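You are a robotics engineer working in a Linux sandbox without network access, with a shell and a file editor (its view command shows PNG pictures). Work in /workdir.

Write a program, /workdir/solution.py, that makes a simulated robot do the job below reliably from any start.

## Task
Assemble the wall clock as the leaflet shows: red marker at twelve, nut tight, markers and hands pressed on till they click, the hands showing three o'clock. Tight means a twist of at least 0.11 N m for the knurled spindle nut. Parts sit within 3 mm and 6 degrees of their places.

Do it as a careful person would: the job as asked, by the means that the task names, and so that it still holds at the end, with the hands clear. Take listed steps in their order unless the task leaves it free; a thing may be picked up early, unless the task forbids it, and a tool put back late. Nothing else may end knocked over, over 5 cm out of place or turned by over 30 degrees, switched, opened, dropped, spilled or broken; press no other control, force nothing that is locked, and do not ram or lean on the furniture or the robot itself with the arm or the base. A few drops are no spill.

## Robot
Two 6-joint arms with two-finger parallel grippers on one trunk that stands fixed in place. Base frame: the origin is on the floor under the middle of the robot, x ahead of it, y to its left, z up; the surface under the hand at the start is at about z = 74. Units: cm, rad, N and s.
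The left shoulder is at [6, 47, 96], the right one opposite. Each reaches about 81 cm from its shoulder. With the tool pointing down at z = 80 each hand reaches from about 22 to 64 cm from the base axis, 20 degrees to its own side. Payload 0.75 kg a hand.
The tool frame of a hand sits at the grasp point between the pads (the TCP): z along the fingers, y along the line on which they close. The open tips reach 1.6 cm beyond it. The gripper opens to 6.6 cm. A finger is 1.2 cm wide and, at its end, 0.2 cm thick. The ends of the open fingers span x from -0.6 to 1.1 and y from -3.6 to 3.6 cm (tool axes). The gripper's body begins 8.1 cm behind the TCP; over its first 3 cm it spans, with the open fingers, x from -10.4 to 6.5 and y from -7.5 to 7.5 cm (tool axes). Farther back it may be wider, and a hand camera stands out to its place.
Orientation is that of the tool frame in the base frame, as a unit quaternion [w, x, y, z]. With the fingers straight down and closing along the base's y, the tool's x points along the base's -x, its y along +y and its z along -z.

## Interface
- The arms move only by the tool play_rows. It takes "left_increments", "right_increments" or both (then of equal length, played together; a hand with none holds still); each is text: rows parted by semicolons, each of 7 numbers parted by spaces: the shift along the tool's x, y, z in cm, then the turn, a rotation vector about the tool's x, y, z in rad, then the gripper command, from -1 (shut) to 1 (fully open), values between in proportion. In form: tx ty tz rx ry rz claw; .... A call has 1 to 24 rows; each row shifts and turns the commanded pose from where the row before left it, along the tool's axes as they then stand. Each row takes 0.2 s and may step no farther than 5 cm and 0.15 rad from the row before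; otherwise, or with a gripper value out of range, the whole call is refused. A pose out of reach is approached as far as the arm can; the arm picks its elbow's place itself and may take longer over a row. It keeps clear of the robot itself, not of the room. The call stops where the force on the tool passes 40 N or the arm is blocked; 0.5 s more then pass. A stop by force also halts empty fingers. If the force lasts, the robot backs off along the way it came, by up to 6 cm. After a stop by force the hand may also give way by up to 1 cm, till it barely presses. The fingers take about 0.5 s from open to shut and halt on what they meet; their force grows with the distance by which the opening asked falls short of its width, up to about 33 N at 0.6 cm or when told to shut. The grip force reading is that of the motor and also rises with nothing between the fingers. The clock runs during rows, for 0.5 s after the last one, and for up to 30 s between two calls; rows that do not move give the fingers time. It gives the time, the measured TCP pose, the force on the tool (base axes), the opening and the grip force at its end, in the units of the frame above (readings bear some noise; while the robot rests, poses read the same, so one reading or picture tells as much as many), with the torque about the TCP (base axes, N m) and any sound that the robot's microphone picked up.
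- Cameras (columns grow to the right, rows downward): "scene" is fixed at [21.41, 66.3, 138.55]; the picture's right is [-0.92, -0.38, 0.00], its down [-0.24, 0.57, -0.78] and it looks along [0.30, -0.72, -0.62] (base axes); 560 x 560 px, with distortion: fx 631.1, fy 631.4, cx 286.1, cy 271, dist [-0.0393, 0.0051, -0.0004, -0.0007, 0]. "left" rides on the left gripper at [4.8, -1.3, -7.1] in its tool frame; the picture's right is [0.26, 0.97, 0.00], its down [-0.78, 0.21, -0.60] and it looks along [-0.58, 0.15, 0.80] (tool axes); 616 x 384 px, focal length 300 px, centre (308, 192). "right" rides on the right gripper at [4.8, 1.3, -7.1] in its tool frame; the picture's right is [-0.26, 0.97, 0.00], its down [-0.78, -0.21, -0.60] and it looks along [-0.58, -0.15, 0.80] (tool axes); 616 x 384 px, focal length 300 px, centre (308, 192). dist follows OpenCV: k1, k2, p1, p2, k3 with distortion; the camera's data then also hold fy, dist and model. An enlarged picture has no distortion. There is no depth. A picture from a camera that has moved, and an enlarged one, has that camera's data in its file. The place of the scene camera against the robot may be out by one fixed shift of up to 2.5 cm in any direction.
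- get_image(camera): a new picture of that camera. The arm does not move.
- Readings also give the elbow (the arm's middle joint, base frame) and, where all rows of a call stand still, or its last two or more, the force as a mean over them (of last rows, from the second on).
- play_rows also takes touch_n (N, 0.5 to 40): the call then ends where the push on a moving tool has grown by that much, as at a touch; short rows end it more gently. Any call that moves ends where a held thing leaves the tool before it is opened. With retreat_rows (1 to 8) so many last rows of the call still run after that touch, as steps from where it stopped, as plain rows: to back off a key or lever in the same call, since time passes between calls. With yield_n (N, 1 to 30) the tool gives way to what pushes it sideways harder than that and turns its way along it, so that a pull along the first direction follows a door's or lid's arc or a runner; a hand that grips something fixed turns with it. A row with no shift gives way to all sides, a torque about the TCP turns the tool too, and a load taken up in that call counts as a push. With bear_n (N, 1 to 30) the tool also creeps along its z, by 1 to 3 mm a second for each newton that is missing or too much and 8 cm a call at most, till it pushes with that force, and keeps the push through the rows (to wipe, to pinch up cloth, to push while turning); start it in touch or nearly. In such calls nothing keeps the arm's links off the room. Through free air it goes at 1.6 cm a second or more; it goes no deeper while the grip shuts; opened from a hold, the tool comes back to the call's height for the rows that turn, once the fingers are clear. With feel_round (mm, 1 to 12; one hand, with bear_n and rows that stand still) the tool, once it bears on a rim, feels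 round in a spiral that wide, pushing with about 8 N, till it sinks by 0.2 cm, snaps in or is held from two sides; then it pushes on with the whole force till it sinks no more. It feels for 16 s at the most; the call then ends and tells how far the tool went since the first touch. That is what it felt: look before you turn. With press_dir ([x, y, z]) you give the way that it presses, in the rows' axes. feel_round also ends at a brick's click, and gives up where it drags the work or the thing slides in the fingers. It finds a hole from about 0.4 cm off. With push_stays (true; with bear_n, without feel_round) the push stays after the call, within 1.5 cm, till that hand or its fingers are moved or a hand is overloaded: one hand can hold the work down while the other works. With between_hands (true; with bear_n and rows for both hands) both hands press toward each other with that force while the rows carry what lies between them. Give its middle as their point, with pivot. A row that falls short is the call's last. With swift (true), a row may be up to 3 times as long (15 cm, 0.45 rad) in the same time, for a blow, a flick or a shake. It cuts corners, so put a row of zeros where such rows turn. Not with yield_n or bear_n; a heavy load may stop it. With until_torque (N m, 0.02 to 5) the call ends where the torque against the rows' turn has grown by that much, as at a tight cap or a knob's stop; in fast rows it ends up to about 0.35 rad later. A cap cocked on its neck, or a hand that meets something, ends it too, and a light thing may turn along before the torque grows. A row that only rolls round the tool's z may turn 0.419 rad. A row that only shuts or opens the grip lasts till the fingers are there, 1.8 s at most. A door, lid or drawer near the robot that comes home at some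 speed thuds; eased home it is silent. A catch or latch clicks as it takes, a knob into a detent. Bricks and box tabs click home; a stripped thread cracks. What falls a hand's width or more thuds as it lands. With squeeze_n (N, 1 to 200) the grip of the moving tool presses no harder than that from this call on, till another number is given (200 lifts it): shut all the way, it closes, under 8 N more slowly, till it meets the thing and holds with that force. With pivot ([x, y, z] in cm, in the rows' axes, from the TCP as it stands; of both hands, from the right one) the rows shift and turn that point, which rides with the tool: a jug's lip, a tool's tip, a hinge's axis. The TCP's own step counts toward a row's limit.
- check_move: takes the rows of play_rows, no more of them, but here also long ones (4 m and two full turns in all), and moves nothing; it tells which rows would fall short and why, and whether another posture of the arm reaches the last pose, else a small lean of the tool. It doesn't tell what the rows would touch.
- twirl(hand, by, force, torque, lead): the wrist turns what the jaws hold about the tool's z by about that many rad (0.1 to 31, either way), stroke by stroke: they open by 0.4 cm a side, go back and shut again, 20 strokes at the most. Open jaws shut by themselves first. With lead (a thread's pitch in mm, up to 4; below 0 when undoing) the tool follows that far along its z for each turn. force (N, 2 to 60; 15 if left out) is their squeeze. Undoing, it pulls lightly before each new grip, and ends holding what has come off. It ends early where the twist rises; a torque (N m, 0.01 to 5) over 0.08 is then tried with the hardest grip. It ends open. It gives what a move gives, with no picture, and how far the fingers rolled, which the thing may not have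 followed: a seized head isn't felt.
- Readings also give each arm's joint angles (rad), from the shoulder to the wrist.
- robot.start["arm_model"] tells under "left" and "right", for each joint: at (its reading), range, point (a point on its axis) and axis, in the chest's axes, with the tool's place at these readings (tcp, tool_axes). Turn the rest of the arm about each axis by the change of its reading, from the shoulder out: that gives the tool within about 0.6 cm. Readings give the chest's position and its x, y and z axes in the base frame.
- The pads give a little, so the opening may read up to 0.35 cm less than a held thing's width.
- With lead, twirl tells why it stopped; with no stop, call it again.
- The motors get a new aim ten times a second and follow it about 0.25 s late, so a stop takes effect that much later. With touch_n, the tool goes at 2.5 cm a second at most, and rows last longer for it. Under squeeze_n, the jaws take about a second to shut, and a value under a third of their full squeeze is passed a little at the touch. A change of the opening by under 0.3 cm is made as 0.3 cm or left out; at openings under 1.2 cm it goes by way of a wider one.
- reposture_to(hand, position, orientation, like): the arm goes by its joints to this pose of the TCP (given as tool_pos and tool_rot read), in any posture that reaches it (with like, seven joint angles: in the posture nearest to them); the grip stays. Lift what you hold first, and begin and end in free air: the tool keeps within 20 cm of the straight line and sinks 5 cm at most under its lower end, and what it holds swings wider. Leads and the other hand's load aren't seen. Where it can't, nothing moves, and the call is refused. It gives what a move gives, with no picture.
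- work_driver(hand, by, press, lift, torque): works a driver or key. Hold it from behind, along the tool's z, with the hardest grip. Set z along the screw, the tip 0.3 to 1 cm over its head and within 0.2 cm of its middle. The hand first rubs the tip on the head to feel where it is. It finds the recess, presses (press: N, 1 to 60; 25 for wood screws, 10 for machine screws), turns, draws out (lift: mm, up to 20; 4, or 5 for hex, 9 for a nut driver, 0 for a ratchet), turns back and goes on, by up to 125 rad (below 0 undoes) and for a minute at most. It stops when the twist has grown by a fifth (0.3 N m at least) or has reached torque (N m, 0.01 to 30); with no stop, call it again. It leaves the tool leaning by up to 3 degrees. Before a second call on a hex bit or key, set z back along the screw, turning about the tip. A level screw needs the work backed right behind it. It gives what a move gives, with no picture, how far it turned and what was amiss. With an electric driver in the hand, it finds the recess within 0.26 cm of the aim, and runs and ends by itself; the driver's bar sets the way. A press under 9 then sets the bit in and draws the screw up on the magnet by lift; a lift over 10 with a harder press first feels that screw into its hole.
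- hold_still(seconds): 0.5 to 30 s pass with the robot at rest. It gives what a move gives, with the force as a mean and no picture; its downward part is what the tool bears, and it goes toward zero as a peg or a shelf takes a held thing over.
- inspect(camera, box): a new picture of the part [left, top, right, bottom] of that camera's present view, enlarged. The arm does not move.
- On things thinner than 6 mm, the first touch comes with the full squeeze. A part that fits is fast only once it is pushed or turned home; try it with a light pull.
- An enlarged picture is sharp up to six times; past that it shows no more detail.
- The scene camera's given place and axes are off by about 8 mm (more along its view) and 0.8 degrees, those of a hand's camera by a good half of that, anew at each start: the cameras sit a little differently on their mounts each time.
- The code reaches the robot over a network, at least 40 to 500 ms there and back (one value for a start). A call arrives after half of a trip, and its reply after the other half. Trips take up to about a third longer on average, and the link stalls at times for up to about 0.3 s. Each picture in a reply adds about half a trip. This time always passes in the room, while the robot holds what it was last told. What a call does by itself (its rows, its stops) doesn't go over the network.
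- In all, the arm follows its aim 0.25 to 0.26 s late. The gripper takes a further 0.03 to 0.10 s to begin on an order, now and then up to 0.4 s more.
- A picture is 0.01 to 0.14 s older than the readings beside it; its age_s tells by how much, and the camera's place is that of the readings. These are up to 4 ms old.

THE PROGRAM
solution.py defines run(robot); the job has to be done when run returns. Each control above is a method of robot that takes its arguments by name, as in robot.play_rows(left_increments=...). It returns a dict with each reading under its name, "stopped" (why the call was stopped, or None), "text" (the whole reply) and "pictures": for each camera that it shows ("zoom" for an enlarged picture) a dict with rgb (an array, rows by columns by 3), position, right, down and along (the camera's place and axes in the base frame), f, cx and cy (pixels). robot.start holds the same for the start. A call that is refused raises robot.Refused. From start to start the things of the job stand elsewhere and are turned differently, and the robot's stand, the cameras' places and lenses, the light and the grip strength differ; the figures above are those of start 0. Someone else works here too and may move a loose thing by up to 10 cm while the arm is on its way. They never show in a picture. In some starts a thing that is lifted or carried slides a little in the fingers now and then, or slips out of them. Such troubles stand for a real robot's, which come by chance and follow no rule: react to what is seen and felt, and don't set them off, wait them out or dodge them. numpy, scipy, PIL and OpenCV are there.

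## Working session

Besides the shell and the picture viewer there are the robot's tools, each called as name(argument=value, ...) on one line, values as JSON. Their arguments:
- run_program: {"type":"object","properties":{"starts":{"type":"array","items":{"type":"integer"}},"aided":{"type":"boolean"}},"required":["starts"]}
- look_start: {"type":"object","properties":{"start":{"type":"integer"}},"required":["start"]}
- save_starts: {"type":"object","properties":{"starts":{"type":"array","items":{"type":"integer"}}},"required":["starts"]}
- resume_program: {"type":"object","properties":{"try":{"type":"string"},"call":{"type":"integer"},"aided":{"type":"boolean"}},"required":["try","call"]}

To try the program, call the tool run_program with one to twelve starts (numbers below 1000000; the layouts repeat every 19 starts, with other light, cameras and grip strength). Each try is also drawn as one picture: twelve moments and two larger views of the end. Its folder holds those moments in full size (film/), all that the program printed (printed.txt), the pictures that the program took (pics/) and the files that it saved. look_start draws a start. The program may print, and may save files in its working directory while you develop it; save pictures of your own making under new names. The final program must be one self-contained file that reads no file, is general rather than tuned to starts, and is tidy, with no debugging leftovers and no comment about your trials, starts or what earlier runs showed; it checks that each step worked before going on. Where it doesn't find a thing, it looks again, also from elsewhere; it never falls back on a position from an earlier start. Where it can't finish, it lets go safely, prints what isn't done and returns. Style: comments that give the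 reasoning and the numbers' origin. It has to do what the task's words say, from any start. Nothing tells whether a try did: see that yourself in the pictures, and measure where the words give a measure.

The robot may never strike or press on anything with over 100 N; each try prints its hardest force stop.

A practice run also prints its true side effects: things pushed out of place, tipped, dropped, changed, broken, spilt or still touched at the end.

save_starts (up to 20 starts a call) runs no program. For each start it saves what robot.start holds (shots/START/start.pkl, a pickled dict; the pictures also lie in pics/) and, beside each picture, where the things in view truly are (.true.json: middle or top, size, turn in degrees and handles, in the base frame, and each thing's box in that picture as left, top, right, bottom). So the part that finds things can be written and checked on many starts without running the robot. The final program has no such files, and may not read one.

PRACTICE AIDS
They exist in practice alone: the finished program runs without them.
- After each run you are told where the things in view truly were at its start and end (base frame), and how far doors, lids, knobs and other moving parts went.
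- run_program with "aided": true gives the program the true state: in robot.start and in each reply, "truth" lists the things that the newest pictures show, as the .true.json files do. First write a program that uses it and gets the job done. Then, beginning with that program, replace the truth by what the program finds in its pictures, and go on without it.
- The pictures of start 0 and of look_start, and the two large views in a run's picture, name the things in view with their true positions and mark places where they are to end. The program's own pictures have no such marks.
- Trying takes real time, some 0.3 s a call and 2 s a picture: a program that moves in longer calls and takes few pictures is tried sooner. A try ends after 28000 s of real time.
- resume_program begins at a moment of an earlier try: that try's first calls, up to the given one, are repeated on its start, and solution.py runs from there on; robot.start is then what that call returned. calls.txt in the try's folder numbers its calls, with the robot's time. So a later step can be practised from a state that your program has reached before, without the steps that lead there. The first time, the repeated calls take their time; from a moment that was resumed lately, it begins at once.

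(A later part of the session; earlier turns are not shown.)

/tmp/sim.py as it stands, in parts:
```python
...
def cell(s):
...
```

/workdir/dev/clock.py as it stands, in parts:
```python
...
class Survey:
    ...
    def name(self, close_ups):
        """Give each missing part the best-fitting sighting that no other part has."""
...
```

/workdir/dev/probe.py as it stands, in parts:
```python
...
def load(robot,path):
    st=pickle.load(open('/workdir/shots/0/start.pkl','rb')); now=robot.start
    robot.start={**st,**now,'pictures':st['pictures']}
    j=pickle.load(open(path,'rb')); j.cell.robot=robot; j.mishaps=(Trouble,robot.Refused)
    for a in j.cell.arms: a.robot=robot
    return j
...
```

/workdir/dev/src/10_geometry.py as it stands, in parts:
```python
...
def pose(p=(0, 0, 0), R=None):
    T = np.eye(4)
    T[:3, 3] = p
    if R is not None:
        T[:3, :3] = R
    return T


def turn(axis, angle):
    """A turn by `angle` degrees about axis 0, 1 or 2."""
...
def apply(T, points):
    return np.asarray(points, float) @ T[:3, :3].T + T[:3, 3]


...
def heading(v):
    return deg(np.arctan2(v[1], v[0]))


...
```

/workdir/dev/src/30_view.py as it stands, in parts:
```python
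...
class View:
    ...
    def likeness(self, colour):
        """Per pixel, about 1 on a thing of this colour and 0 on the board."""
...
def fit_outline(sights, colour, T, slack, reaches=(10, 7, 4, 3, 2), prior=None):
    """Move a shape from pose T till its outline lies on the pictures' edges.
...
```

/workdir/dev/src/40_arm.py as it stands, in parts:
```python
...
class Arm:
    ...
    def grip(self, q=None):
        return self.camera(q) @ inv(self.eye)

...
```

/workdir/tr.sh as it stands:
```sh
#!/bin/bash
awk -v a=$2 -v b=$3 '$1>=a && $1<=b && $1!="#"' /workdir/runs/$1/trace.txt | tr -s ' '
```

View /workdir/pics/m.png

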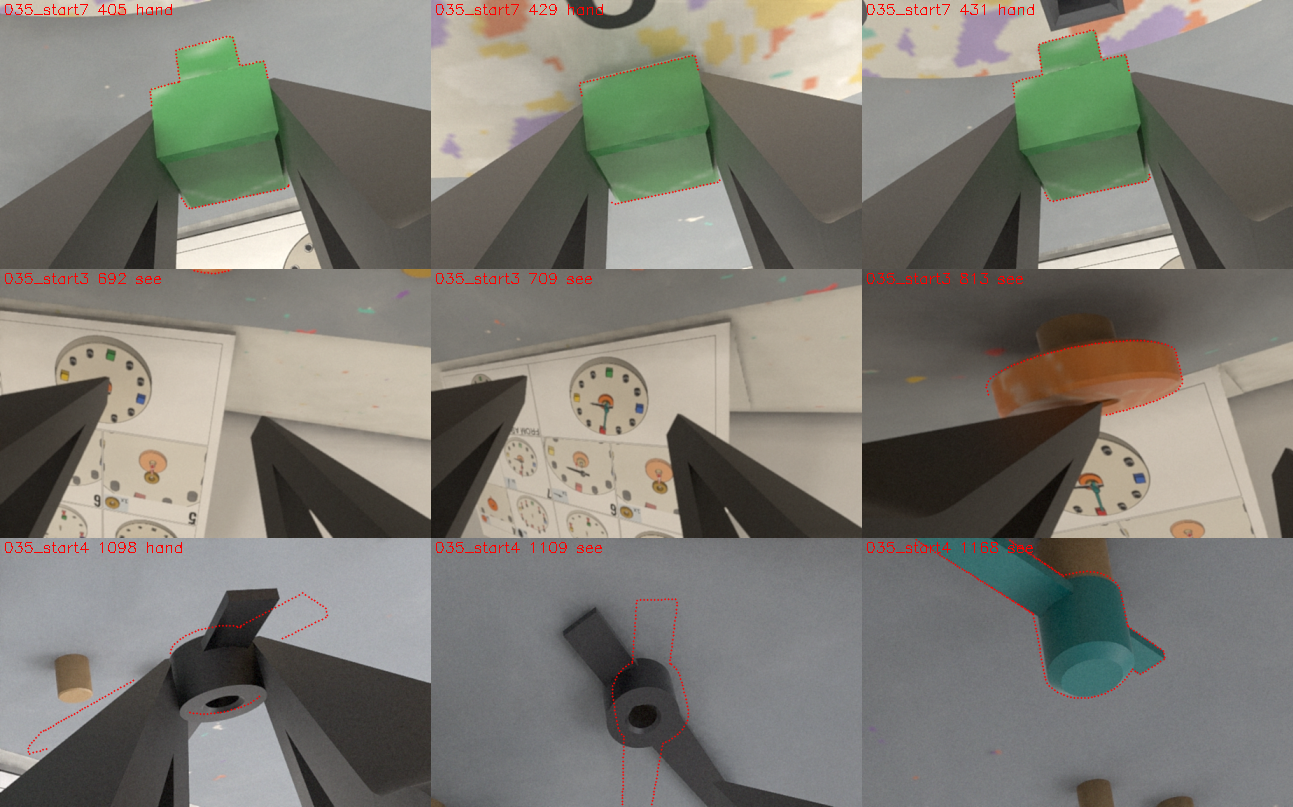

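```bash
cd /workdir; ./tr.sh 035_start4 1071 1094 | cut -c1-125; ./tr.sh 035_start7 387 400 | cut -c1-125
```

```text
1071 r swing cmd 5 5 -9 | mv 6 5 -11 | dqc 2 40 -42 -8 -8 | lag 2 -7 -20 5 -3 | F -10 -9 3 q2 0.95 z 78.95 w 2.16 tq -0.04 
1072 r steer cmd -1 1 -14 | mv -1 1 -14 | dqc 0 23 1 -6 -21 | lag 1 -12 -8 0 -15 | F -9 -8 3 q2 0.95 z 77.57 w 2.16 tq -0.02 
1073 r steer cmd 0 0 -5 | mv 1 0 -5 | dqc 0 8 0 -6 -7 | lag 1 -14 -4 1 -16 | F -10 -8 2 q2 0.95 z 77.11 w 2.16 tq -0.02 
1074 r steer cmd 0 0 -6 | mv 2 1 0 | dqc 0 10 -1 -4 -5 | lag 1 -4 -11 11 1 | F 1 2 1 q2 0.95 z 77.16 w 2.16 tq -0.03 
1075 r steer cmd -2 -2 -8 | mv -4 -2 -12 | dqc 0 11 -1 7 7 | lag 1 -8 -12 6 0 | F -6 -4 2 q2 0.95 z 75.99 w 2.16 tq -0.01 
1076 r steer cmd 1 1 1 | mv 0 0 0 | dqc 0 0 0 -9 -8 | lag 2 -10 -11 0 -5 | F -7 -4 2 q2 0.95 z 75.94 w 2.16 tq -0.01 
1077 r steer cmd 1 1 1 | mv 0 1 0 | dqc 0 0 0 -7 -6 | lag 1 -12 -7 -7 -11 | F -8 -6 3 q2 0.95 z 75.96 w 2.16 tq 0.02 
1078 r steer cmd 1 0 1 | mv 3 -1 2 | dqc 0 0 0 -8 0 | lag 2 -11 -9 8 -3 | F -4 -3 2 q2 0.95 z 76.15 w 2.16 tq -0.04 
1079 r steer cmd -2 0 -2 | mv -2 0 -2 | dqc 0 0 0 19 5 | lag 2 -12 -7 7 -3 | F -7 -5 1 q2 0.95 z 75.98 w 2.16 tq 0.02 
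1080 r swing cmd -2 -2 9 | mv -1 0 13 | dqc 2 -27 24 -5 7 | lag 2 -8 -4 4 0 | F 2 2 2 q2 0.98 z 77.31 w 2.16 tq -0.07 
1081 r steer cmd 0 0 -7 | mv -1 -1 -9 | dqc 0 14 -2 -13 -11 | lag 3 -9 -5 -7 -7 | F -5 -4 3 q2 0.97 z 76.38 w 2.16 tq -0.04 
1082 r steer cmd 2 1 1 | mv 2 0 0 | dqc 0 0 0 -12 -9 | lag 3 -12 -5 1 -3 | F -2 -1 3 q2 0.97 z 76.35 w 2.16 tq 0.01 
1083 r steer cmd -1 1 0 | mv 0 0 0 | dqc 0 0 0 7 -1 | lag 2 -12 -5 10 -4 | F -4 -4 4 q2 0.97 z 76.35 w 2.16 tq -0.04 
1084 r swing cmd -2 -1 7 | mv -2 2 10 | dqc 0 -18 4 24 24 | lag -1 -10 -3 14 1 | F 2 3 2 q2 0.98 z 77.37 w 2.16 tq -0.01 
1085 r steer cmd 1 -1 -7 | mv 1 -1 -6 | dqc 0 15 -1 -25 -10 | lag 0 -8 -3 7 -2 | F 3 2 3 q2 0.98 z 76.77 w 2.16 tq -0.02 
1086 r steer cmd 0 0 -2 | mv -1 -1 -4 | dqc 0 4 -1 -5 -4 | lag -1 -11 -1 4 -7 | F -4 -3 3 q2 0.98 z 76.35 w 2.16 tq -0.02 
1087 r steer cmd 1 1 1 | mv 0 0 -1 | dqc 0 0 0 -8 -6 | lag 0 -11 -4 -6 -10 | F -8 -5 2 q2 0.98 z 76.24 w 2.16 tq 0.03 
1088 r steer cmd 2 1 1 | mv 2 2 1 | dqc 0 0 0 -11 -8 | lag 0 -11 -7 -3 0 | F 1 1 1 q2 0.98 z 76.37 w 2.16 tq -0.00 
1089 r steer cmd 0 -1 0 | mv 0 -2 -1 | dqc 0 0 0 0 8 | lag 0 -12 -8 4 1 | F -4 -4 2 q2 0.98 z 76.29 w 2.16 tq 0.01 
1090 r steer cmd 0 1 0 | mv -1 -1 -1 | dqc 0 0 0 7 -1 | lag -1 -14 -5 9 -10 | F -10 -8 2 q2 0.98 z 76.18 w 2.16 tq 0.07 
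1091 r steer cmd 0 2 0 | mv 0 1 0 | dqc 0 0 0 1 -8 | lag -1 -12 -9 12 -9 | F -6 -6 2 q2 0.98 z 76.22 w 2.16 tq -0.02 
1092 r steer cmd 0 1 0 | mv 1 2 0 | dqc 0 0 0 2 -4 | lag 0 -14 -5 2 -5 | F -2 -2 2 q2 0.98 z 76.22 w 2.16 tq 0.03 
1093 r steer cmd 0 -1 0 | mv 0 -1 1 | dqc 0 0 0 -2 8 | lag 0 -14 -6 10 2 | F -3 -4 2 q2 0.98 z 76.28 w 2.16 tq -0.05 
1094 r steer cmd -1 -1 -1 | mv -1 -1 -1 | dqc 0 0 0 5 7 | lag 0 -14 -5 7 2 | F -7 -4 2 q2 0.98 z 76.16 w 2.16 tq 0.01 
 387 r swing cmd 3 2 -10 | mv 2 3 -8 | dqc 0 22 -1 19 -29 | lag 0 -9 -14 2 -6 | F -10 -2 2 q2 1.23 z 79.32 w 2.69 tq 0.00 
 388 r steer cmd 2 -1 -14 | mv 2 -1 -13 | dqc 0 25 4 6 -34 | lag 0 -7 -11 6 -7 | F -8 -2 3 q2 1.24 z 78.03 w 2.69 tq 0.00 
 389 r steer cmd -1 1 -7 | mv 1 0 -5 | dqc 0 13 1 9 -8 | lag 0 -4 -9 11 -1 | F -4 -2 3 q2 1.24 z 77.52 w 2.69 tq 0.02 
 390 r steer cmd -2 1 -7 | mv 0 2 -7 | dqc 0 14 1 9 -1 | lag 0 -4 -9 4 10 | F 1 -1 3 q2 1.24 z 76.86 w 2.69 tq 0.05 
 391 r steer cmd -2 -1 0 | mv -1 -1 -1 | dqc 0 0 0 -7 11 | lag 0 -7 -8 2 13 | F -3 0 2 q2 1.24 z 76.72 w 2.69 tq -0.00 
 392 r steer cmd -1 0 0 | mv -3 -1 -2 | dqc 0 0 0 -3 3 | lag 0 -10 -6 5 2 | F -8 -2 2 q2 1.24 z 76.54 w 2.69 tq -0.01 
 393 r steer cmd 2 0 0 | mv 0 0 0 | dqc 0 0 0 2 -12 | lag 0 -11 -5 7 -9 | F -10 -3 2 q2 1.24 z 76.53 w 2.69 tq 0.05 
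 394 r steer cmd 2 0 0 | mv 2 0 0 | dqc 0 0 0 2 -11 | lag 0 -12 -2 8 -14 | F -11 -3 4 q2 1.24 z 76.54 w 2.66 tq -0.00 
 395 r swing cmd -1 0 11 | mv 5 1 13 | dqc 1 -26 10 -7 10 | lag 1 -11 4 2 4 | F 3 1 2 q2 1.25 z 77.89 w 2.69 tq -0.05 
 396 r swing cmd -6 -1 -6 | mv -5 -1 -5 | dqc 1 7 6 -4 12 | lag 2 -9 4 1 8 | F 2 0 2 q2 1.25 z 77.43 w 2.69 tq -0.01 
 397 r steer cmd 0 0 -7 | mv -2 -1 -7 | dqc 0 13 0 5 -11 | lag 2 -6 -2 1 3 | F 3 0 2 q2 1.25 z 76.75 w 2.69 tq 0.05 
 398 r steer cmd 2 1 0 | mv 0 0 -1 | dqc 0 0 0 5 -11 | lag 1 -8 -2 6 -3 | F -2 -1 2 q2 1.25 z 76.64 w 2.69 tq 0.05 
 399 r steer cmd 2 0 0 | mv 1 0 0 | dqc 0 0 0 3 -10 | lag 1 -8 -4 4 -7 | F -3 -1 2 q2 1.25 z 76.63 w 2.69 tq 0.06 
 400 r steer cmd 1 0 0 | mv 1 -1 0 | dqc 0 0 0 0 -5 | lag 2 -9 -3 6 -9 | F -6 -1 2 q2 1.25 z 76.58 w 2.69 tq -0.00 
```

```bash
cd /workdir; cat > /tmp/d.py <<'E'
import sys; sys.path.insert(0,'/workdir/dev')
from show import *
rows=[]
for run in sys.argv[1:]:
    d=f'/workdir/runs/{run}/'; P=pickle.load(open(d+'pics.pkl','rb')); j=pickle.load(open(sorted(glob.glob(d+'job_*.pkl'))[0],'rb'))
    k=0; side=None
    for l in open(d+'log.txt'):
        w=l.split()
        if len(w)<3: continue
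        if w[2]=='move': side='left' if ' left ' in l else 'right'; name=l.split('move ')[1].split(' '+side)[0]; k=0; lying=int(l.split('tilt ')[1].split()[0])>45
        if w[2]=='enter':
            e=np.array(l.split('[')[1].split(']')[0].split(),float); doubt=(0,2,-2)[k]; k+=1
            if e[2]>5.5 or 'marker' not in name: continue
            n=int(w[0]); _,tag,v,pieces,T=max((p for p in P if p[0]<n and p[1]=='hand'),key=lambda p:p[0])
            a=j.cell.arms[side=='right']; G=a.grip(v.posture); ray=apply(T,[0,0,0])-a.eye[:3,3]; ray/=norm(ray); rw=G[:3,:3]@ray; s=rw[:2]/norm(rw[:2])
            along=e[:2]@s+doubt; across=e[:2]@[-s[1],s[0]]
            col=name.split()[0]
            frame=pose([0,0,-.3])@turn(1,heading((np.array([0,0,-.3])-a.eye[:3,3])[[2,0]])); v.camera=inv(frame)@a.eye
            if col!='black': v.maps[col]=np.minimum(v.likeness(col),.4)
            ins=inv(frame)@T; sights=[(v,[apply(ins,p) for p in pieces])]; out=[]
            for ys in (.05,.005):
                F=fit_outline(sights,col,np.eye(4),[.2,ys,.5,1,3,1],(6,4,3,2,2)); out.append(F[2,3]*10)
            rows.append([along,across,*out,lying,col=='black'])
            print(run,n,side[0],name[:12],'lying' if lying else 'stand','along %.1f across %.1f'%(along,across),'-> wanted depth %.1f'%(-along/norm(rw[:2])),'| fit',np.round(out,1))
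R=np.array(rows); print(np.corrcoef(R.T)[0], R.mean(0), R.std(0))
E
python3 /tmp/d.py 035_start1 035_start3 035_start4 035_start7
```

```text
035_start1 319 r red square m lying along 0.6 across -0.3 -> wanted depth -0.6 | fit [-0.1 -0.1]
035_start1 352 r green square stand along 0.5 across 0.0 -> wanted depth -0.7 | fit [-0.6 -0.5]
035_start1 395 l yellow squar lying along 1.2 across 0.5 -> wanted depth -1.3 | fit [-0.4 -0.3]
035_start3 183 l blue square  lying along 2.5 across 1.1 -> wanted depth -2.5 | fit [-2.2 -0.6]
035_start3 245 r green square stand along 0.4 across 0.3 -> wanted depth -0.6 | fit [0.3 0.2]
035_start3 276 r red square m stand along -0.3 across 0.6 -> wanted depth 0.4 | fit [1.2 1.2]
035_start3 321 r yellow squar lying along 1.4 across 0.1 -> wanted depth -1.5 | fit [-0.1 -0.1]
035_start3 354 r black round  lying along 0.2 across -0.5 -> wanted depth -0.2 | fit [0.7 0.6]
035_start3 386 r black round  stand along 1.1 across 0.0 -> wanted depth -1.5 | fit [0.9 0.5]
035_start3 417 r black round  stand along 0.7 across -0.3 -> wanted depth -0.9 | fit [1.2 0.8]
035_start3 455 l black round  stand along 0.9 across 0.7 -> wanted depth -1.0 | fit [-1.9 -1.6]
035_start3 500 l black round  stand along 1.3 across 0.8 -> wanted depth -1.5 | fit [-2. -2.]
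035_start3 551 r black round  lying along 0.9 across 0.3 -> wanted depth -0.9 | fit [-0.5 -0.5]
035_start3 602 r black round  lying along 1.1 across -0.0 -> wanted depth -1.1 | fit [2. 1.]
035_start3 635 r black round  stand along 0.8 across 0.0 -> wanted depth -1.1 | fit [-0.1 -0.1]
035_start3 683 r black round  lying along 0.5 across 0.2 -> wanted depth -0.5 | fit [-0.3 -0.3]
035_start4 312 r green square stand along 2.2 across 0.6 -> wanted depth -2.2 | fit [-0.7 -0.6]
035_start4 388 r blue square  lying along 3.5 across 0.4 -> wanted depth -3.8 | fit [-2. -2.]
035_start4 450 l yellow squar lying along 1.0 across 0.8 -> wanted depth -1.0 | fit [-0.2 -0.2]
035_start4 498 r red square m lying along 1.0 across -0.5 -> wanted depth -1.1 | fit [-0.4 -0.4]
035_start4 544 r black round  lying along 3.8 across 0.2 -> wanted depth -4.0 | fit [-2.3 -2.3]
035_start4 579 l black round  stand along -1.1 across 0.4 -> wanted depth 1.5 | fit [-0.8 -0.3]
035_start4 608 l black round  stand along 0.4 across 0.4 -> wanted depth -0.7 | fit [0.6 0.7]
035_start4 636 r black round  stand along -1.7 across -0.3 -> wanted depth 2.3 | fit [2.9 2.8]
035_start4 666 r black round  lying along -0.1 across -0.6 -> wanted depth 0.1 | fit [0.7 0.7]
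035_start4 698 l black round  lying along 1.2 across 0.2 -> wanted depth -1.2 | fit [-0.7 -0.7]
035_start4 805 l black round  lying along 0.7 across 0.2 -> wanted depth -0.7 | fit [-0.5 -0.4]
035_start4 854 r black round  lying along 2.0 across -0.3 -> wanted depth -2.1 | fit [-2.7 -2.8]
035_start7 378 r red square m stand along 0.4 across 0.6 -> wanted depth -0.5 | fit [-0.3 -0.3]
035_start7 419 r green square stand along 0.9 across -0.2 -> wanted depth -1.1 | fit [-0.3 -0.3]
035_start7 503 l yellow squar lying along -0.3 across -0.0 -> wanted depth 0.3 | fit [-0.2 -0.1]
035_start7 561 r blue square  lying along 1.4 across -0.0 -> wanted depth -1.5 | fit [-0.7 -0.7]
035_start7 600 r green square stand along -0.0 across -0.3 -> wanted depth 0.0 | fit [-0.2 -0.2]
035_start7 640 r black round  stand along 0.1 across 0.6 -> wanted depth -0.1 | fit [-0.4 -0.4]
035_start7 669 l black round  lying along 0.3 across 0.3 -> wanted depth -0.3 | fit [0.1 0.1]
035_start7 723 r black round  lying along 1.3 across 0.4 -> wanted depth -1.3 | fit [-0.9 -0.9]
035_start7 780 r black round  lying along 1.7 across 0.0 -> wanted depth -1.9 | fit [-1.6 -1.6]
035_start7 829 r black round  lying along 0.6 across 0.2 -> wanted depth -0.6 | fit [-0.6 -0.5]
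035_start7 878 r black round  lying along 0.0 across 0.6 -> wanted depth -0.0 | fit [0.1 0.1]
[ 1.    0.23 -0.67 -0.71  0.36 -0.15] [ 0.84  0.18 -0.34 -0.31  0.59  0.59] [1.03 0.4  1.13 1.   0.49 0.49]
```

```bash
cd /workdir; ls; ls dev dev/src; wc -l dev/src/*.py; cat dev/build.sh; cat solution.py; cat dev/probe.py
```

```text
dev
lg.sh
mont.py
pics
runs
shots
solution.py
start0
tr.sh
dev:
__pycache__
base.py
build.sh
cal1.pkl
cal1.py
cal2.py
cal3.py
clock.py
fingerfit.py
kin.py
probe.py
probe_old.py
show.py
src
src_ctx5
stiff.py
t1.py
tips.py
tips2.pkl

dev/src:
10_geometry.py
20_shapes.py
30_view.py
40_arm.py
45_room.py
50_dial.py
55_parts.py
60_cell.py
65_survey.py
70_plan.py
80_carry.py
85_job.py
  103 dev/src/10_geometry.py
   79 dev/src/20_shapes.py
  177 dev/src/30_view.py
  300 dev/src/40_arm.py
   42 dev/src/45_room.py
  145 dev/src/50_dial.py
  145 dev/src/55_parts.py
  187 dev/src/60_cell.py
  128 dev/src/65_survey.py
  125 dev/src/70_plan.py
  229 dev/src/80_carry.py
  236 dev/src/85_job.py
 1896 total
#!/bin/bash
cd /workdir/dev; python3 - <<'P'
import glob
open('clock.py','w').write('\n\n\n'.join(open(f).read().strip('\n') for f in sorted(glob.glob('src/*.py')))+'\n')
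P
python3 -m py_compile clock.py
import sys; sys.path.insert(0,'/workdir/dev')
import probe
def run(robot): probe.job(robot)
"""Development harness: runs the job of dev/clock.py with logging."""
import sys,os,pickle,time,copy,builtins,traceback,json,glob; sys.path.insert(0,'/workdir/dev')
import clock
from clock import *
np.set_printoptions(precision=2,suppress=True,linewidth=200)
class S: t=0; n=0; log=None; trace=None; score=0; fit=None; truth={}; job=None; pics=[]; pushes=[]; npic=0
def dump(o,name): pickle.dump(o,open(name,'wb'))
def log(*a):
    if S.log: print('%4d %6.1f'%(S.n,S.t),*a,file=S.log,flush=True); print('#',*a,file=S.trace)
def txt(r): return [l for l in r['text'].split('\n') if not l.startswith(('left','right','time','chest')) and l.strip()]
def ints(v): return ' '.join('%d'%x for x in np.round(v))
def true_things(s):
    T={}
    for f in glob.glob(f'/workdir/shots/{s%19}/pics/*.true.json'):
        for t in json.load(open(f))['things']: T[(t['name'],tuple(t['centre']))]=t
    return list(T.values())
class Spy:
    def __init__(s,r,n=0): s.r=r; s.start=r.start; s.Refused=r.Refused; S.n=n
    def __getattr__(s,k):
        f=getattr(s.r,k)
        def g(**a):
            S.n+=1
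            try: r=f(**a)
            except s.Refused as e: log('REFUSED',k,e); raise
            S.t=r.get('time',S.t)
            if r.get('truth') and r.get('pictures'): S.truth=r['truth']
            if k=='play_rows':
                ex=[l for l in txt(r) if 'snap' not in l and 'so far' not in l and 'torque grew' not in l]
                if ex: log('   TEXT',ex)
            return r
        return g
def wrap_method(cls,name):
    def deco(f):
        old=getattr(cls,name); setattr(cls,name,lambda self,*a,**k:f(old,self,*a,**k))
    return deco
_os=clock.outline_score
def _score(*a): S.score=_os(*a); return S.score
clock.outline_score=_score
_ls=clock.least_squares
def _lsq(*a,**k): S.fit=_ls(*a,**k); return S.fit
clock.least_squares=_lsq
def _print(*a): log('!!',*a); builtins.print('%d'%S.n,*a)
clock.print=_print
def near_truth(part,T=None):
    T=part.pose if T is None else T
    P=np.vstack(part.pieces); m=apply(T,(P.min(0)+P.max(0))/2); key=part.kind.split()[0]
    ts=[t for t in S.truth if key in t['name'] or key=='minute' and 'long' in t['name']]
    if not ts: return 'no truth'
    t=min(ts,key=lambda t:norm(t['centre']-m)); return 'vs truth [%s] tilt %d/%d'%(ints((m-t['centre'])*10),angle_between(T[:3,2],UP),t['tilt'])
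def keep(tag,view,pieces,T):
    v=copy.copy(view); v.maps={}; S.pics.append((S.n,tag,v,pieces,T))
@wrap_method(Arm,'play')
def _(old,a,aims,**k):
    q0=a.command(); p0=a.tool[:3,3].copy(); a0=a.aim[:3,3].copy(); r=old(a,aims,**k); qc=a.command(); f=lambda v:' '.join('%4d'%x for x in np.round(v))
    if S.trace: print('%4d %s %-7s'%(S.n,a.side[0],sys._getframe(2).f_code.co_name[:7]),'cmd',f((a.aim[:3,3]-a0)*10),'| mv',f((a.tool[:3,3]-p0)*10),'| dqc',f((qc-q0)[:5]*1e3),'| lag',f((qc-a.posture())[:5]*1e3),'| F',f(a.force),'q2 %.2f z %.2f w %.2f tq %.2f'%(qc[2],a.grip()[2,3],a.width,a.twist),'snap'*('snap' in a.reply['text']),file=S.trace,flush=True)
    return r
@wrap_method(Arm,'find_fingers')
def _(old,a): r=old(a); log('fingers',a.side,r,'%.2f'%S.score); return r
@wrap_method(Cell,'calibrate')
def _(old,c):
    r=old(c); m=norm(S.fit.fun[:-30].reshape(-1,6),axis=1) if len(S.fit.x)==36 else np.zeros(1)
    log('calibrate',r,len(m),'median %.1f'%np.median(m),np.sort(m)[-3:],'dial',c.dial.pose[:3,3],'tilt %.1f'%angle_between(c.dial.pose[:3,2],UP)); return r
@wrap_method(Cell,'follow_dial')
def _(old,c,v):
    b=c.dial.pose; r=old(c,v); d=untwist(inv(b)@c.dial.pose)
    if (not r and sys._getframe(2).f_code.co_name!='photograph') or norm(d[:3])>0.2 or deg(norm(d[3:]))>1: log('   dial',r,ints(d[:3]*10),deg(d[3:]).round(1))
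    return r
@wrap_method(Survey,'search')
def _(old,s,near=None):
    miss=s.missing(); log('search',near,[p.name for p in miss] if len(miss)<16 else 'all'); r=old(s,near); log('searched',r,len(s.eyes),'views')
    now=S.truth
    if len(miss)==16: S.truth=true_things(int(os.getcwd().split('start')[-1]))
    for p in miss:
        if p.pose is None: log('   MISSING',p.name)
        else: log('   %-21s'%p.name,p.middle().round(1),near_truth(p),len(p.views))
    S.truth=now; return r
@wrap_method(Part,'see')
def _(old,p,v):
    b=p.pose; r=old(p,v)
    if sys._getframe(2).f_code.co_name=='take':
        log('   see',r,'moved',ints((p.middle()-p.middle(b))*10),'%.2f'%_os([(v,p.pieces)],p.colour,p.pose),near_truth(p),len(p.views)); keep('see',v,p.pieces,p.pose)
    return r
@wrap_method(Job,'move')
def _(old,j,p,a,hold,stop=None):
    log('  move',p.name,a.side,'from',p.middle().round(1),'tilt %d'%angle_between(p.pose[:3,2],UP),'hold %d'%(angle_between(hold[:3,2],-UP)*np.sign(hold[0,2]+1e-9)),'' if stop is None else 'stopover %s tilt %d'%(stop[:3,3].round(1),angle_between(stop[:3,2],UP)))
    return old(j,p,a,hold,stop)
@wrap_method(Load,'descend')
def _(old,l,G,pt):
    n=S.n; r=old(l,G,pt); a=l.arm; log('   down',r,((apply(a.grip(),pt)-apply(G,pt))*10).round(1),'F',ints(a.force),'calls',S.n-n,'q2 %.2f'%a.posture()[2]); return r
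@wrap_method(Arm,'look')
def _(old,a,*k): S.view=old(a,*k); return S.view
@wrap_method(Load,'measure')
def _(old,l):
    h=l.hold; r=old(l); D=inv(l.hold)@h; v=copy.copy(S.view); v.camera=l.arm.eye; m=l.part.middle(np.eye(4))
    log('   inhand',r,((apply(inv(l.hold),m)-apply(inv(h),m))*10).round(1),deg(untwist(D)[3:]).round(1),'%.2f'%_os([(v,l.part.pieces)],l.part.colour,inv(l.hold)),'w',l.arm.width); keep('hand',v,l.part.pieces,inv(l.hold)); return r
@wrap_method(Arm,'push')
def _(old,a,f): r=old(a,f); S.pushes.append(f); return r
@wrap_method(Load,'enter')
def _(old,l,T,mouth):
    S.pushes=[]; n=S.n; r=old(l,T,mouth); a=l.arm; pt=l.in_grip(-UP*PEG*(l.part.kind in MARKERS)); G=T@l.hold
    log('   enter',((apply(a.grip(),pt)-apply(G,pt))*10).round(1),'F',ints(a.force),'pushes',len(S.pushes),'calls',S.n-n,'q2 %.2f q4 %.2f'%tuple(a.posture()[[2,4]]),'tilt %d'%angle_between(a.grip()[:3,2],-UP),'hour %.0f'%(-heading((inv(l.cell.dial.pose)@T)[:2,3])/30%12)); return r
@wrap_method(Load,'press')
def _(old,l,forces):
    S.pushes=[]; z=l.arm.grip()[2,3]; r=old(l,forces)
    if forces: log('   press',l.arm.clicked,S.pushes[-1:],'sank %.1f'%((z-l.arm.grip()[2,3])*10))
    return r
@wrap_method(Load,'screw_down')
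def _(old,l,h):
    n=S.n; r=old(l,h); log('   screw',r,'calls',S.n-n); return r
@wrap_method(Job,'gauge')
def _(old,j,p):
    T=p.pose
    try: r=old(j,p)
    finally: keep('gauge',S.view,p.pieces,T if p.pose is None else p.pose)
    log('   gauge',np.round(r,2),near_truth(p)); return r
@wrap_method(Job,'fit')
def _(old,j,p):
    save(j,'job_%d.pkl'%S.n); log('FIT',p.name,'try',p.tries+1); return old(j,p)
def save(j,name):
    c=j.cell; r=c.robot; m=j.mishaps; views=[p.views for p in c.parts]; c.robot=j.mishaps=None
    for a in c.arms: a.robot=None
    for p in c.parts: p.views=[]
    dump(j,name); c.robot=r; j.mishaps=m
    for a in c.arms: a.robot=r
    for p,v in zip(c.parts,views): p.views=v
def load(robot,path):
    st=pickle.load(open('/workdir/shots/0/start.pkl','rb')); now=robot.start
    robot.start={**st,**now,'pictures':st['pictures']}
    j=pickle.load(open(path,'rb')); j.cell.robot=robot; j.mishaps=(Trouble,robot.Refused)
    for a in j.cell.arms: a.robot=robot
    return j
def job(robot,resume=None,steps=STEPS):
    S.log=open('log.txt','w'); S.trace=open('trace.txt','w'); t0=time.time(); c0=time.process_time()
    robot=Spy(robot,int(resume.split('_')[-1][:-4]) if resume else 0)
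    try:
        if resume:
            j=load(robot,resume)
            try:
                for k in steps: j.step([p for p in j.cell.parts if p.kind==k])
            except j.mishaps as e: _print('Giving up',e)
            j.leave(); _print('left',[p.name for p in j.cell.parts if not p.done])
        else: clock.run(robot)
    except Exception: traceback.print_exc(file=sys.stdout); log(traceback.format_exc())
    dump(S.pics,'pics.pkl'); builtins.print('calls',S.n,'robot s',S.t,'real %.0f cpu %.0f'%(time.time()-t0,time.process_time()-c0))
```

```bash
cd /workdir; cat dev/src/10_geometry.py dev/src/20_shapes.py
```

```text
"""Assemble the wall clock as its leaflet shows.

The arms' readings are off by degrees, and the parts fit within millimetres.
So the program first calibrates both arms against the dial, and then finds the
parts by fitting their outlines to the hand cameras' pictures. Each part is
seen again before it is taken, measured in the fingers, steered into its place
and checked: by its click, by the twist it takes, or in a picture. After a
mishap the part is set down or searched for, and the step is tried again.
"""

import re
from contextlib import suppress
from itertools import islice

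import cv2
import numpy as np
from scipy.optimize import least_squares
from scipy.spatial.transform import Rotation

UP = np.array([0.0, 0.0, 1.0])
rad, deg, norm = np.radians, np.degrees, np.linalg.norm


class Trouble(Exception):
    """A step did not work; the caller looks again and has another go."""


# --------------------------------------------------------------------------
# Poses: 4 x 4 matrices, in cm
# --------------------------------------------------------------------------

def pose(p=(0, 0, 0), R=None):
    T = np.eye(4)
    T[:3, 3] = p
    if R is not None:
        T[:3, :3] = R
    return T


def turn(axis, angle):
    """A turn by `angle` degrees about axis 0, 1 or 2."""
    c, s = np.cos(rad(angle)), np.sin(rad(angle))
    i, j = (axis + 1) % 3, (axis + 2) % 3
    T = np.eye(4)
    T[i, i], T[i, j], T[j, i], T[j, j] = c, -s, s, c
    return T


def twist(x):
    """The pose with shift x[:3] and rotation vector x[3:]."""
    return pose(x[:3], Rotation.from_rotvec(x[3:]).as_matrix())


def untwist(T):
    return np.r_[T[:3, 3], Rotation.from_matrix(T[:3, :3]).as_rotvec()]


def inv(T):
    return pose(-T[:3, :3].T @ T[:3, 3], T[:3, :3].T)


def apply(T, points):
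    return np.asarray(points, float) @ T[:3, :3].T + T[:3, 3]


def shifted(T, by):
    return pose(by) @ T


def raised(T, by):
    return shifted(T, UP * by)


def heading(v):
    return deg(np.arctan2(v[1], v[0]))


def wrap(angle, period=360):
    return (angle + period / 2) % period - period / 2


def angle_between(a, b):
    return deg(np.arccos(np.clip(a @ b / norm(a) / norm(b), -1, 1)))


def pointing(yaw, tilt=0.0, lean=0.0):
    """Fingers down, the camera on the side away from heading `yaw`.

    With tilt > 0 the fingers point ahead along that heading, which brings the
    camera low; with tilt < 0 the block opposite the camera comes low. `lean`
    tips the closing line out of the level.
    """
    return turn(2, yaw) @ turn(0, lean) @ turn(1, 180 - tilt)


def box(x, y, z):
    return np.array([[a, b, c] for a in x for b in y for c in z], float)


def drum(*rings):
    """Points of a convex turned piece, from (radius, z) rings."""
    a = np.linspace(0, 2 * np.pi, 40, endpoint=False)
    return np.vstack([np.c_[r * np.cos(a), r * np.sin(a), z + 0 * a] for r, z in rings])
# --------------------------------------------------------------------------
# Shapes, as convex pieces; all measured in enlarged pictures
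# --------------------------------------------------------------------------

DIAL_RADIUS, DIAL_HEIGHT, SOCKET_RING = 11.0, 2.6, 9.0
PEG = 1.0                     # the length of a marker's peg
PROUD = 0.3                   # markers and hands rest this high over their seats till they are pressed

# Hue (degrees from red) and saturation of the parts under white light.
HUES = {"red": (0, 0.75), "orange": (22, 0.68), "brass": (41, 0.53), "yellow": (49, 0.65),
        "green": (128, 0.43), "teal": (178, 0.5), "blue": (-135, 0.62), "wood": (34, 0.18)}
EDGE = 0.15                   # a clear edge: this fall in likeness within two pixels
# Outline scores from which a shape counts as seen: anywhere, and where it is expected.
SURE, LIKELY = 0.68, 0.52


def block(*rings):
    """Points of a convex square piece, from (half width, z) rings."""
    return np.vstack([box([-half, half], [-half, half], [z]) for half, z in rings])


def blade(*stations):
    """Points of a clock hand's blade, from (x, half width) stations."""
    return np.vstack([box([x], [-half, half], [0.1, 0.25]) for x, half in stations])


# A marker's origin is under its head, that of the others under the middle of
# the hole; z is up when fitted, and the hands point along x.
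SHAPES = {
    "round": [drum((0.75, 0), (0.8, 0.05), (0.8, 1.25), (0.65, 1.4)),
              drum((0.3, -1.0), (0.39, -0.9), (0.39, 0))],
    "square": [block((0.8, 0), (0.9, 0.1), (0.9, 1.33), (0.83, 1.4)),
               block((0.4, -1.0), (0.49, -0.9), (0.49, 0))],
    "rosette": [drum((2.2, 0), (2.2, 0.7), (2.1, 0.8))],
    "nut": [drum((1.08, 0), (1.18, 0.1), (1.18, 0.85), (1.08, 0.95))],
    "hour hand": [drum((0.7, 0), (0.7, 0.9)), blade((0, 0.46), (4.2, 0.3), (5.0, 0.01)),
                  blade((-1.9, 0.35), (0, 0.35))],
    "minute hand": [drum((0.7, 0), (0.7, 1.1), (0.6, 1.2)), blade((0, 0.36), (6.8, 0.24), (7.6, 0.01)),
                    blade((-2.0, 0.27), (0, 0.27))],
}


def fingers(width, length=3.0):
    """The fingers' last cm in the grip frame (origin between the very tips)."""
    bulge = 0.19 if length <= 3 else 0.34
    return [np.vstack([box([-0.5, 0.5], side * (width / 2 + np.array([-0.01, 0.16])), [0]),
                       box([-0.5 - 0.353 * length, 0.5 + bulge * length],
                           side * (width / 2 + np.array([0.097 * length, 0.16 + 0.452 * length])),
                           [-length])]) for side in (-1, 1)]


def skin(corners_a, corners_b, step):
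    """Points `step` apart over the faces of a piece that tapers from one outline to another."""
    def ring(corners):
        return np.vstack([np.linspace(a, b, int(norm(b - a) / step) + 1, endpoint=False)
                          for a, b in zip(corners, np.roll(corners, -1, 0))])
    rings = int(norm(corners_b - corners_a, axis=1).max() / step) + 2
    return np.vstack([ring(corners) for corners in np.linspace(corners_a, corners_b, rings)])


def bar(outline, half, step=1.2):
    """The skin of a bar along y, from its outline in x and z."""
    return skin(*(np.array([[x, y, z] for x, z in outline]) for y in (-half, half)), step)


# The gripper's bulk, measured in the scene camera's pictures: the camera, the
# fingers' rail, and the block that stands out opposite the camera.
BODY = np.vstack([bar([(3.4, -8.0), (5.2, -8.6), (6.2, -9.8), (4.6, -11)], 3.5),
                  bar([(2.7, -9), (-2.2, -9), (-2.2, -12), (2.7, -12)], 7.5, 2),
                  bar([(-2.2, -9.6), (-10.7, -11.1), (-12.3, -13.7), (-8, -15.8)], 2.3)])
FINGER = np.vstack([skin(*fingers(0)[1].reshape(2, 4, 3)[:, [0, 1, 3, 2]], 0.3),
                    skin(*np.array([[[x, y, z] for x, y in ((x0, y0), (x0, y1), (x1, y1), (x1, y0))]
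                                    for x0, x1, y0, y1, z in ((-1.6, 1.1, 0.3, 1.5, -3),
                                                              (-3.1, 2.7, 0.6, 2.9, -6.7))]), 0.7)])


def finger_skin(width):
    one = FINGER + [0, width / 2, 0]
    return np.vstack([one, one * [1, -1, 1]])
```

```bash
cd /workdir; cat dev/src/30_view.py
```

```text
# --------------------------------------------------------------------------
# Pictures, and fitting the outline of a known shape to them
# --------------------------------------------------------------------------

class View:
    """A picture, the pose of its camera, and the pixels that the hand hides."""

    def __init__(self, picture, camera, white=1.0):
        self.rgb, self.white = picture["rgb"], white
        self.f = picture["f"]
        # The given centre counts from the picture's edge, arrays from the
        # middle of the first pixel.
        self.centre = np.array([picture["cx"], picture["cy"]]) - 0.5
        self.camera = camera
        self.hidden = np.zeros(self.rgb.shape[:2], np.uint8)
        self.screens = []         # slabs behind which an outline can't be seen
        self.maps = {}

    def project(self, points):
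        c = (np.asarray(points) - self.camera[:3, 3]) @ self.camera[:3, :3]
        return c[..., :2] / np.maximum(c[..., 2:], 0.3) * self.f + self.centre

    def on_plane(self, uv, plane):
        """Where pixels' rays meet z = 0 of the frame `plane`, in that frame."""
        T = inv(plane) @ self.camera
        uv = (np.atleast_2d(uv) - self.centre) / self.f
        rays = np.c_[uv, np.ones(len(uv))] @ T[:3, :3].T
        return T[:3, 3] - rays * T[2, 3] / np.minimum(rays[:, 2:], -1e-3)

    def cover(self, pieces, T, margin):
        """The mask of convex pieces at pose T, grown by `margin` pixels."""
        mask = np.zeros_like(self.hidden)
        for piece in pieces:
            hull = cv2.convexHull(np.round(self.project(apply(T, piece))).astype(np.int32))
            cv2.fillConvexPoly(mask, hull, 1)
            if margin >= 1:
                cv2.polylines(mask, [hull], True, 1, int(2 * margin))
        return mask

    def shows(self, uv):
        u, v = np.round(np.atleast_2d(uv)).astype(int).T
        h, w = self.hidden.shape
        inside = (u > 1) & (v > 1) & (u < w - 2) & (v < h - 2)
        return inside & (self.hidden[v.clip(0, h - 1), u.clip(0, w - 1)] == 0)

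    def flat(self, plane, half, scale, image=None):
        """The picture laid onto a square of `plane`, and where that is valid.

        Columns follow the plane's x and rows its -y, `scale` pixels to the cm.
        """
        n = int(2 * half * scale)
        x, y = np.meshgrid(np.arange(n) / scale - half, half - np.arange(n) / scale)
        uv = self.project(apply(plane, np.dstack([x, y, 0 * x]))).astype(np.float32)
        image = self.rgb if image is None else image
        return (cv2.remap(image, uv, None, cv2.INTER_LINEAR),
                cv2.remap(1 - self.hidden, uv, None, cv2.INTER_NEAREST))

    def smooth(self):
        """The picture with the light's tint and the worst of the grain taken out."""
        if "smooth" not in self.maps:
            self.maps["smooth"] = cv2.GaussianBlur(np.float32(self.rgb / self.white), (0, 0), 0.8)
        return self.maps["smooth"]

    def likeness(self, colour):
        """Per pixel, about 1 on a thing of this colour and 0 on the board."""
        if colour not in self.maps:
            rgb = self.smooth()
            grey = rgb.mean(2)
            if colour == "black":
                # By ratio, so that an edge counts the same in shadow.
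                like = -np.log((grey + 8) / np.median(grey[self.hidden == 0] + 8))
            else:
                hue, saturation = HUES[colour]
                tint = rgb @ (np.array([2, -1, -1]) / 6 ** 0.5 + 1j * np.array([0, 1, -1]) / 2 ** 0.5)
                tint *= np.exp(-1j * rad(hue)) / (grey + 20) / saturation
                like = np.maximum(tint.real - 1.5 * np.abs(tint.imag), 0)
            self.maps[colour] = like.astype(np.float32)
        return self.maps[colour]


def outline(view, pieces, T, step=3.0):
    """Visible points of a shape's outline (its own frame), pixels and normals."""
    hulls = []
    for piece in pieces:
        uv = view.project(apply(T, piece))
        ring = cv2.convexHull(uv.astype(np.float32), returnPoints=False)[:, 0]
        side = np.roll(uv[ring], -1, 0) - uv[ring]
        length = norm(side, axis=1) + 1e-9
        hulls.append((piece[ring], uv[ring], length, side[:, ::-1] * [1, -1] / length[:, None]))
    found = []
    for k, (corners, _, length, normals) in enumerate(hulls):
        ends = np.cumsum(length)
        at = np.arange(step / 2, min(ends[-1], 4000), step)
        i = np.searchsorted(ends, at)
        share = 1 - (ends[i] - at) / length[i]
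        points = corners[i] + share[:, None] * (np.roll(corners, -1, 0)[i] - corners[i])
        uv, n = view.project(apply(T, points)), normals[i]
        keep = view.shows(uv)
        if view.screens:
            sight = np.linspace(apply(T, points), view.camera[:3, 3], 60)[1:5].reshape(-1, 3)
            keep &= signed_distance(*gaps(sight, view.screens)).min(0).reshape(4, -1).min(0) > 0
        for j, (_, other, _, out) in enumerate(hulls):
            if j != k:
                keep &= ((uv + 2 * n) @ out.T - (other * out).sum(1)).max(1) > 0
        found.append(np.c_[points, uv, n][keep])
    found = np.vstack(found)
    return found[:, :3], found[:, 3:5], found[:, 5:]


def falls(image, uv, normals, reach):
    """How far the image falls within two pixels, at each pixel within `reach` along the normals."""
    steps = np.arange(-reach - 1, reach + 2)
    at = (uv[:, None] + steps[:, None] * normals[:, None]).astype(np.float32)
    values = cv2.remap(image, at, None, cv2.INTER_LINEAR, borderMode=cv2.BORDER_REPLICATE)
    return values[:, :-2] - values[:, 2:]


def find_edges(view, colour, uv, normals, reach):
    """How far along the normals the colour ends, and how clearly (0 to 1)."""
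    profile = falls(view.likeness(colour), uv, normals, reach)
    k = (profile * (1 - 0.5 * (np.arange(-reach, reach + 1) / reach) ** 2)).argmax(1)
    each = np.arange(len(k))
    # Likeness is not linear in the light, which shifts its edges by a pixel;
    # the steepest change in the picture itself is the true place.
    steep = norm(falls(view.smooth(), uv + (k - reach)[:, None] * normals, normals, 3), axis=2)
    j = steep[:, 1:-1].argmax(1) + 1
    a, b, c = (steep[each, j + d] for d in (-1, 0, 1))
    between = np.clip((a - c) / np.minimum(2 * (a - 2 * b + c), -1e-6), -1, 1)
    return k - reach + j - 3 + between, np.clip(profile[each, k] / EDGE, 0, 1)


def outline_score(sights, colour, T):
    """The share of the outline (0 to 1) that lies on an edge of that colour."""
    hits = []
    for view, pieces in sights:
        _, uv, normals = outline(view, pieces, T)
        if len(uv):
            hits += list(np.clip(falls(view.likeness(colour), uv, normals, 2).max(1) / EDGE, 0, 1))
    # A short stretch of outline fits many things.
    return np.sum(hits) / max(len(hits), 60)


def fit_outline(sights, colour, T, slack, reaches=(10, 7, 4, 3, 2), prior=None):
    """Move a shape from pose T till its outline lies on the pictures' edges.

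    `sights` are pairs of a view and the convex pieces that it shows. `slack`
    tells how far it is expected to be from `prior` (T if not given): three
    shifts in cm and three turns in degrees, about the axes of the frame that
    T is given in. Gauss-Newton, with wrong edges weighted down.
    """
    slack = np.r_[slack[:3], rad(slack[3:])] + 1e-5
    prior = T if prior is None else prior
    for reach in reaches:
        off = np.r_[T[:3, 3] - prior[:3, 3], untwist(T @ inv(prior))[3:]]
        rows, wanted, weights = [], [], []
        for view, pieces in sights:
            points, uv, normals = outline(view, pieces, T)
            if not len(uv):
                continue
            offsets, clear = find_edges(view, colour, uv, normals, reach)
            wanted.append(offsets)
            # Neighbouring points share their errors: 40 count as independent.
            weights.append(clear ** 2 * min(1, 40 / len(uv)))
            arms = points @ T[:3, :3].T
            moves = [e + 0 * arms for e in np.eye(3)] + [np.cross(e, arms) for e in np.eye(3)]
            rows.append(np.stack([((view.project(arms + T[:3, 3] + 1e-3 * m) - uv) * normals).sum(1)
                                  for m in moves], 1) * 1e3)
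        if not rows:
            break
        J, e, w = np.vstack(rows), np.concatenate(wanted), np.concatenate(weights)
        x = np.zeros(6)
        for spread in (reach, reach / 2, reach / 4, reach / 4):
            trust = w / (1 + ((e - J @ x) / spread) ** 2) ** 2
            x = np.linalg.solve((J.T * trust) @ J + np.diag(slack ** -2),
                                (J.T * trust) @ e - off / slack ** 2)
        T = pose(T[:3, 3] + x[:3], twist(x)[:3, :3] @ T[:3, :3])
    return T
```

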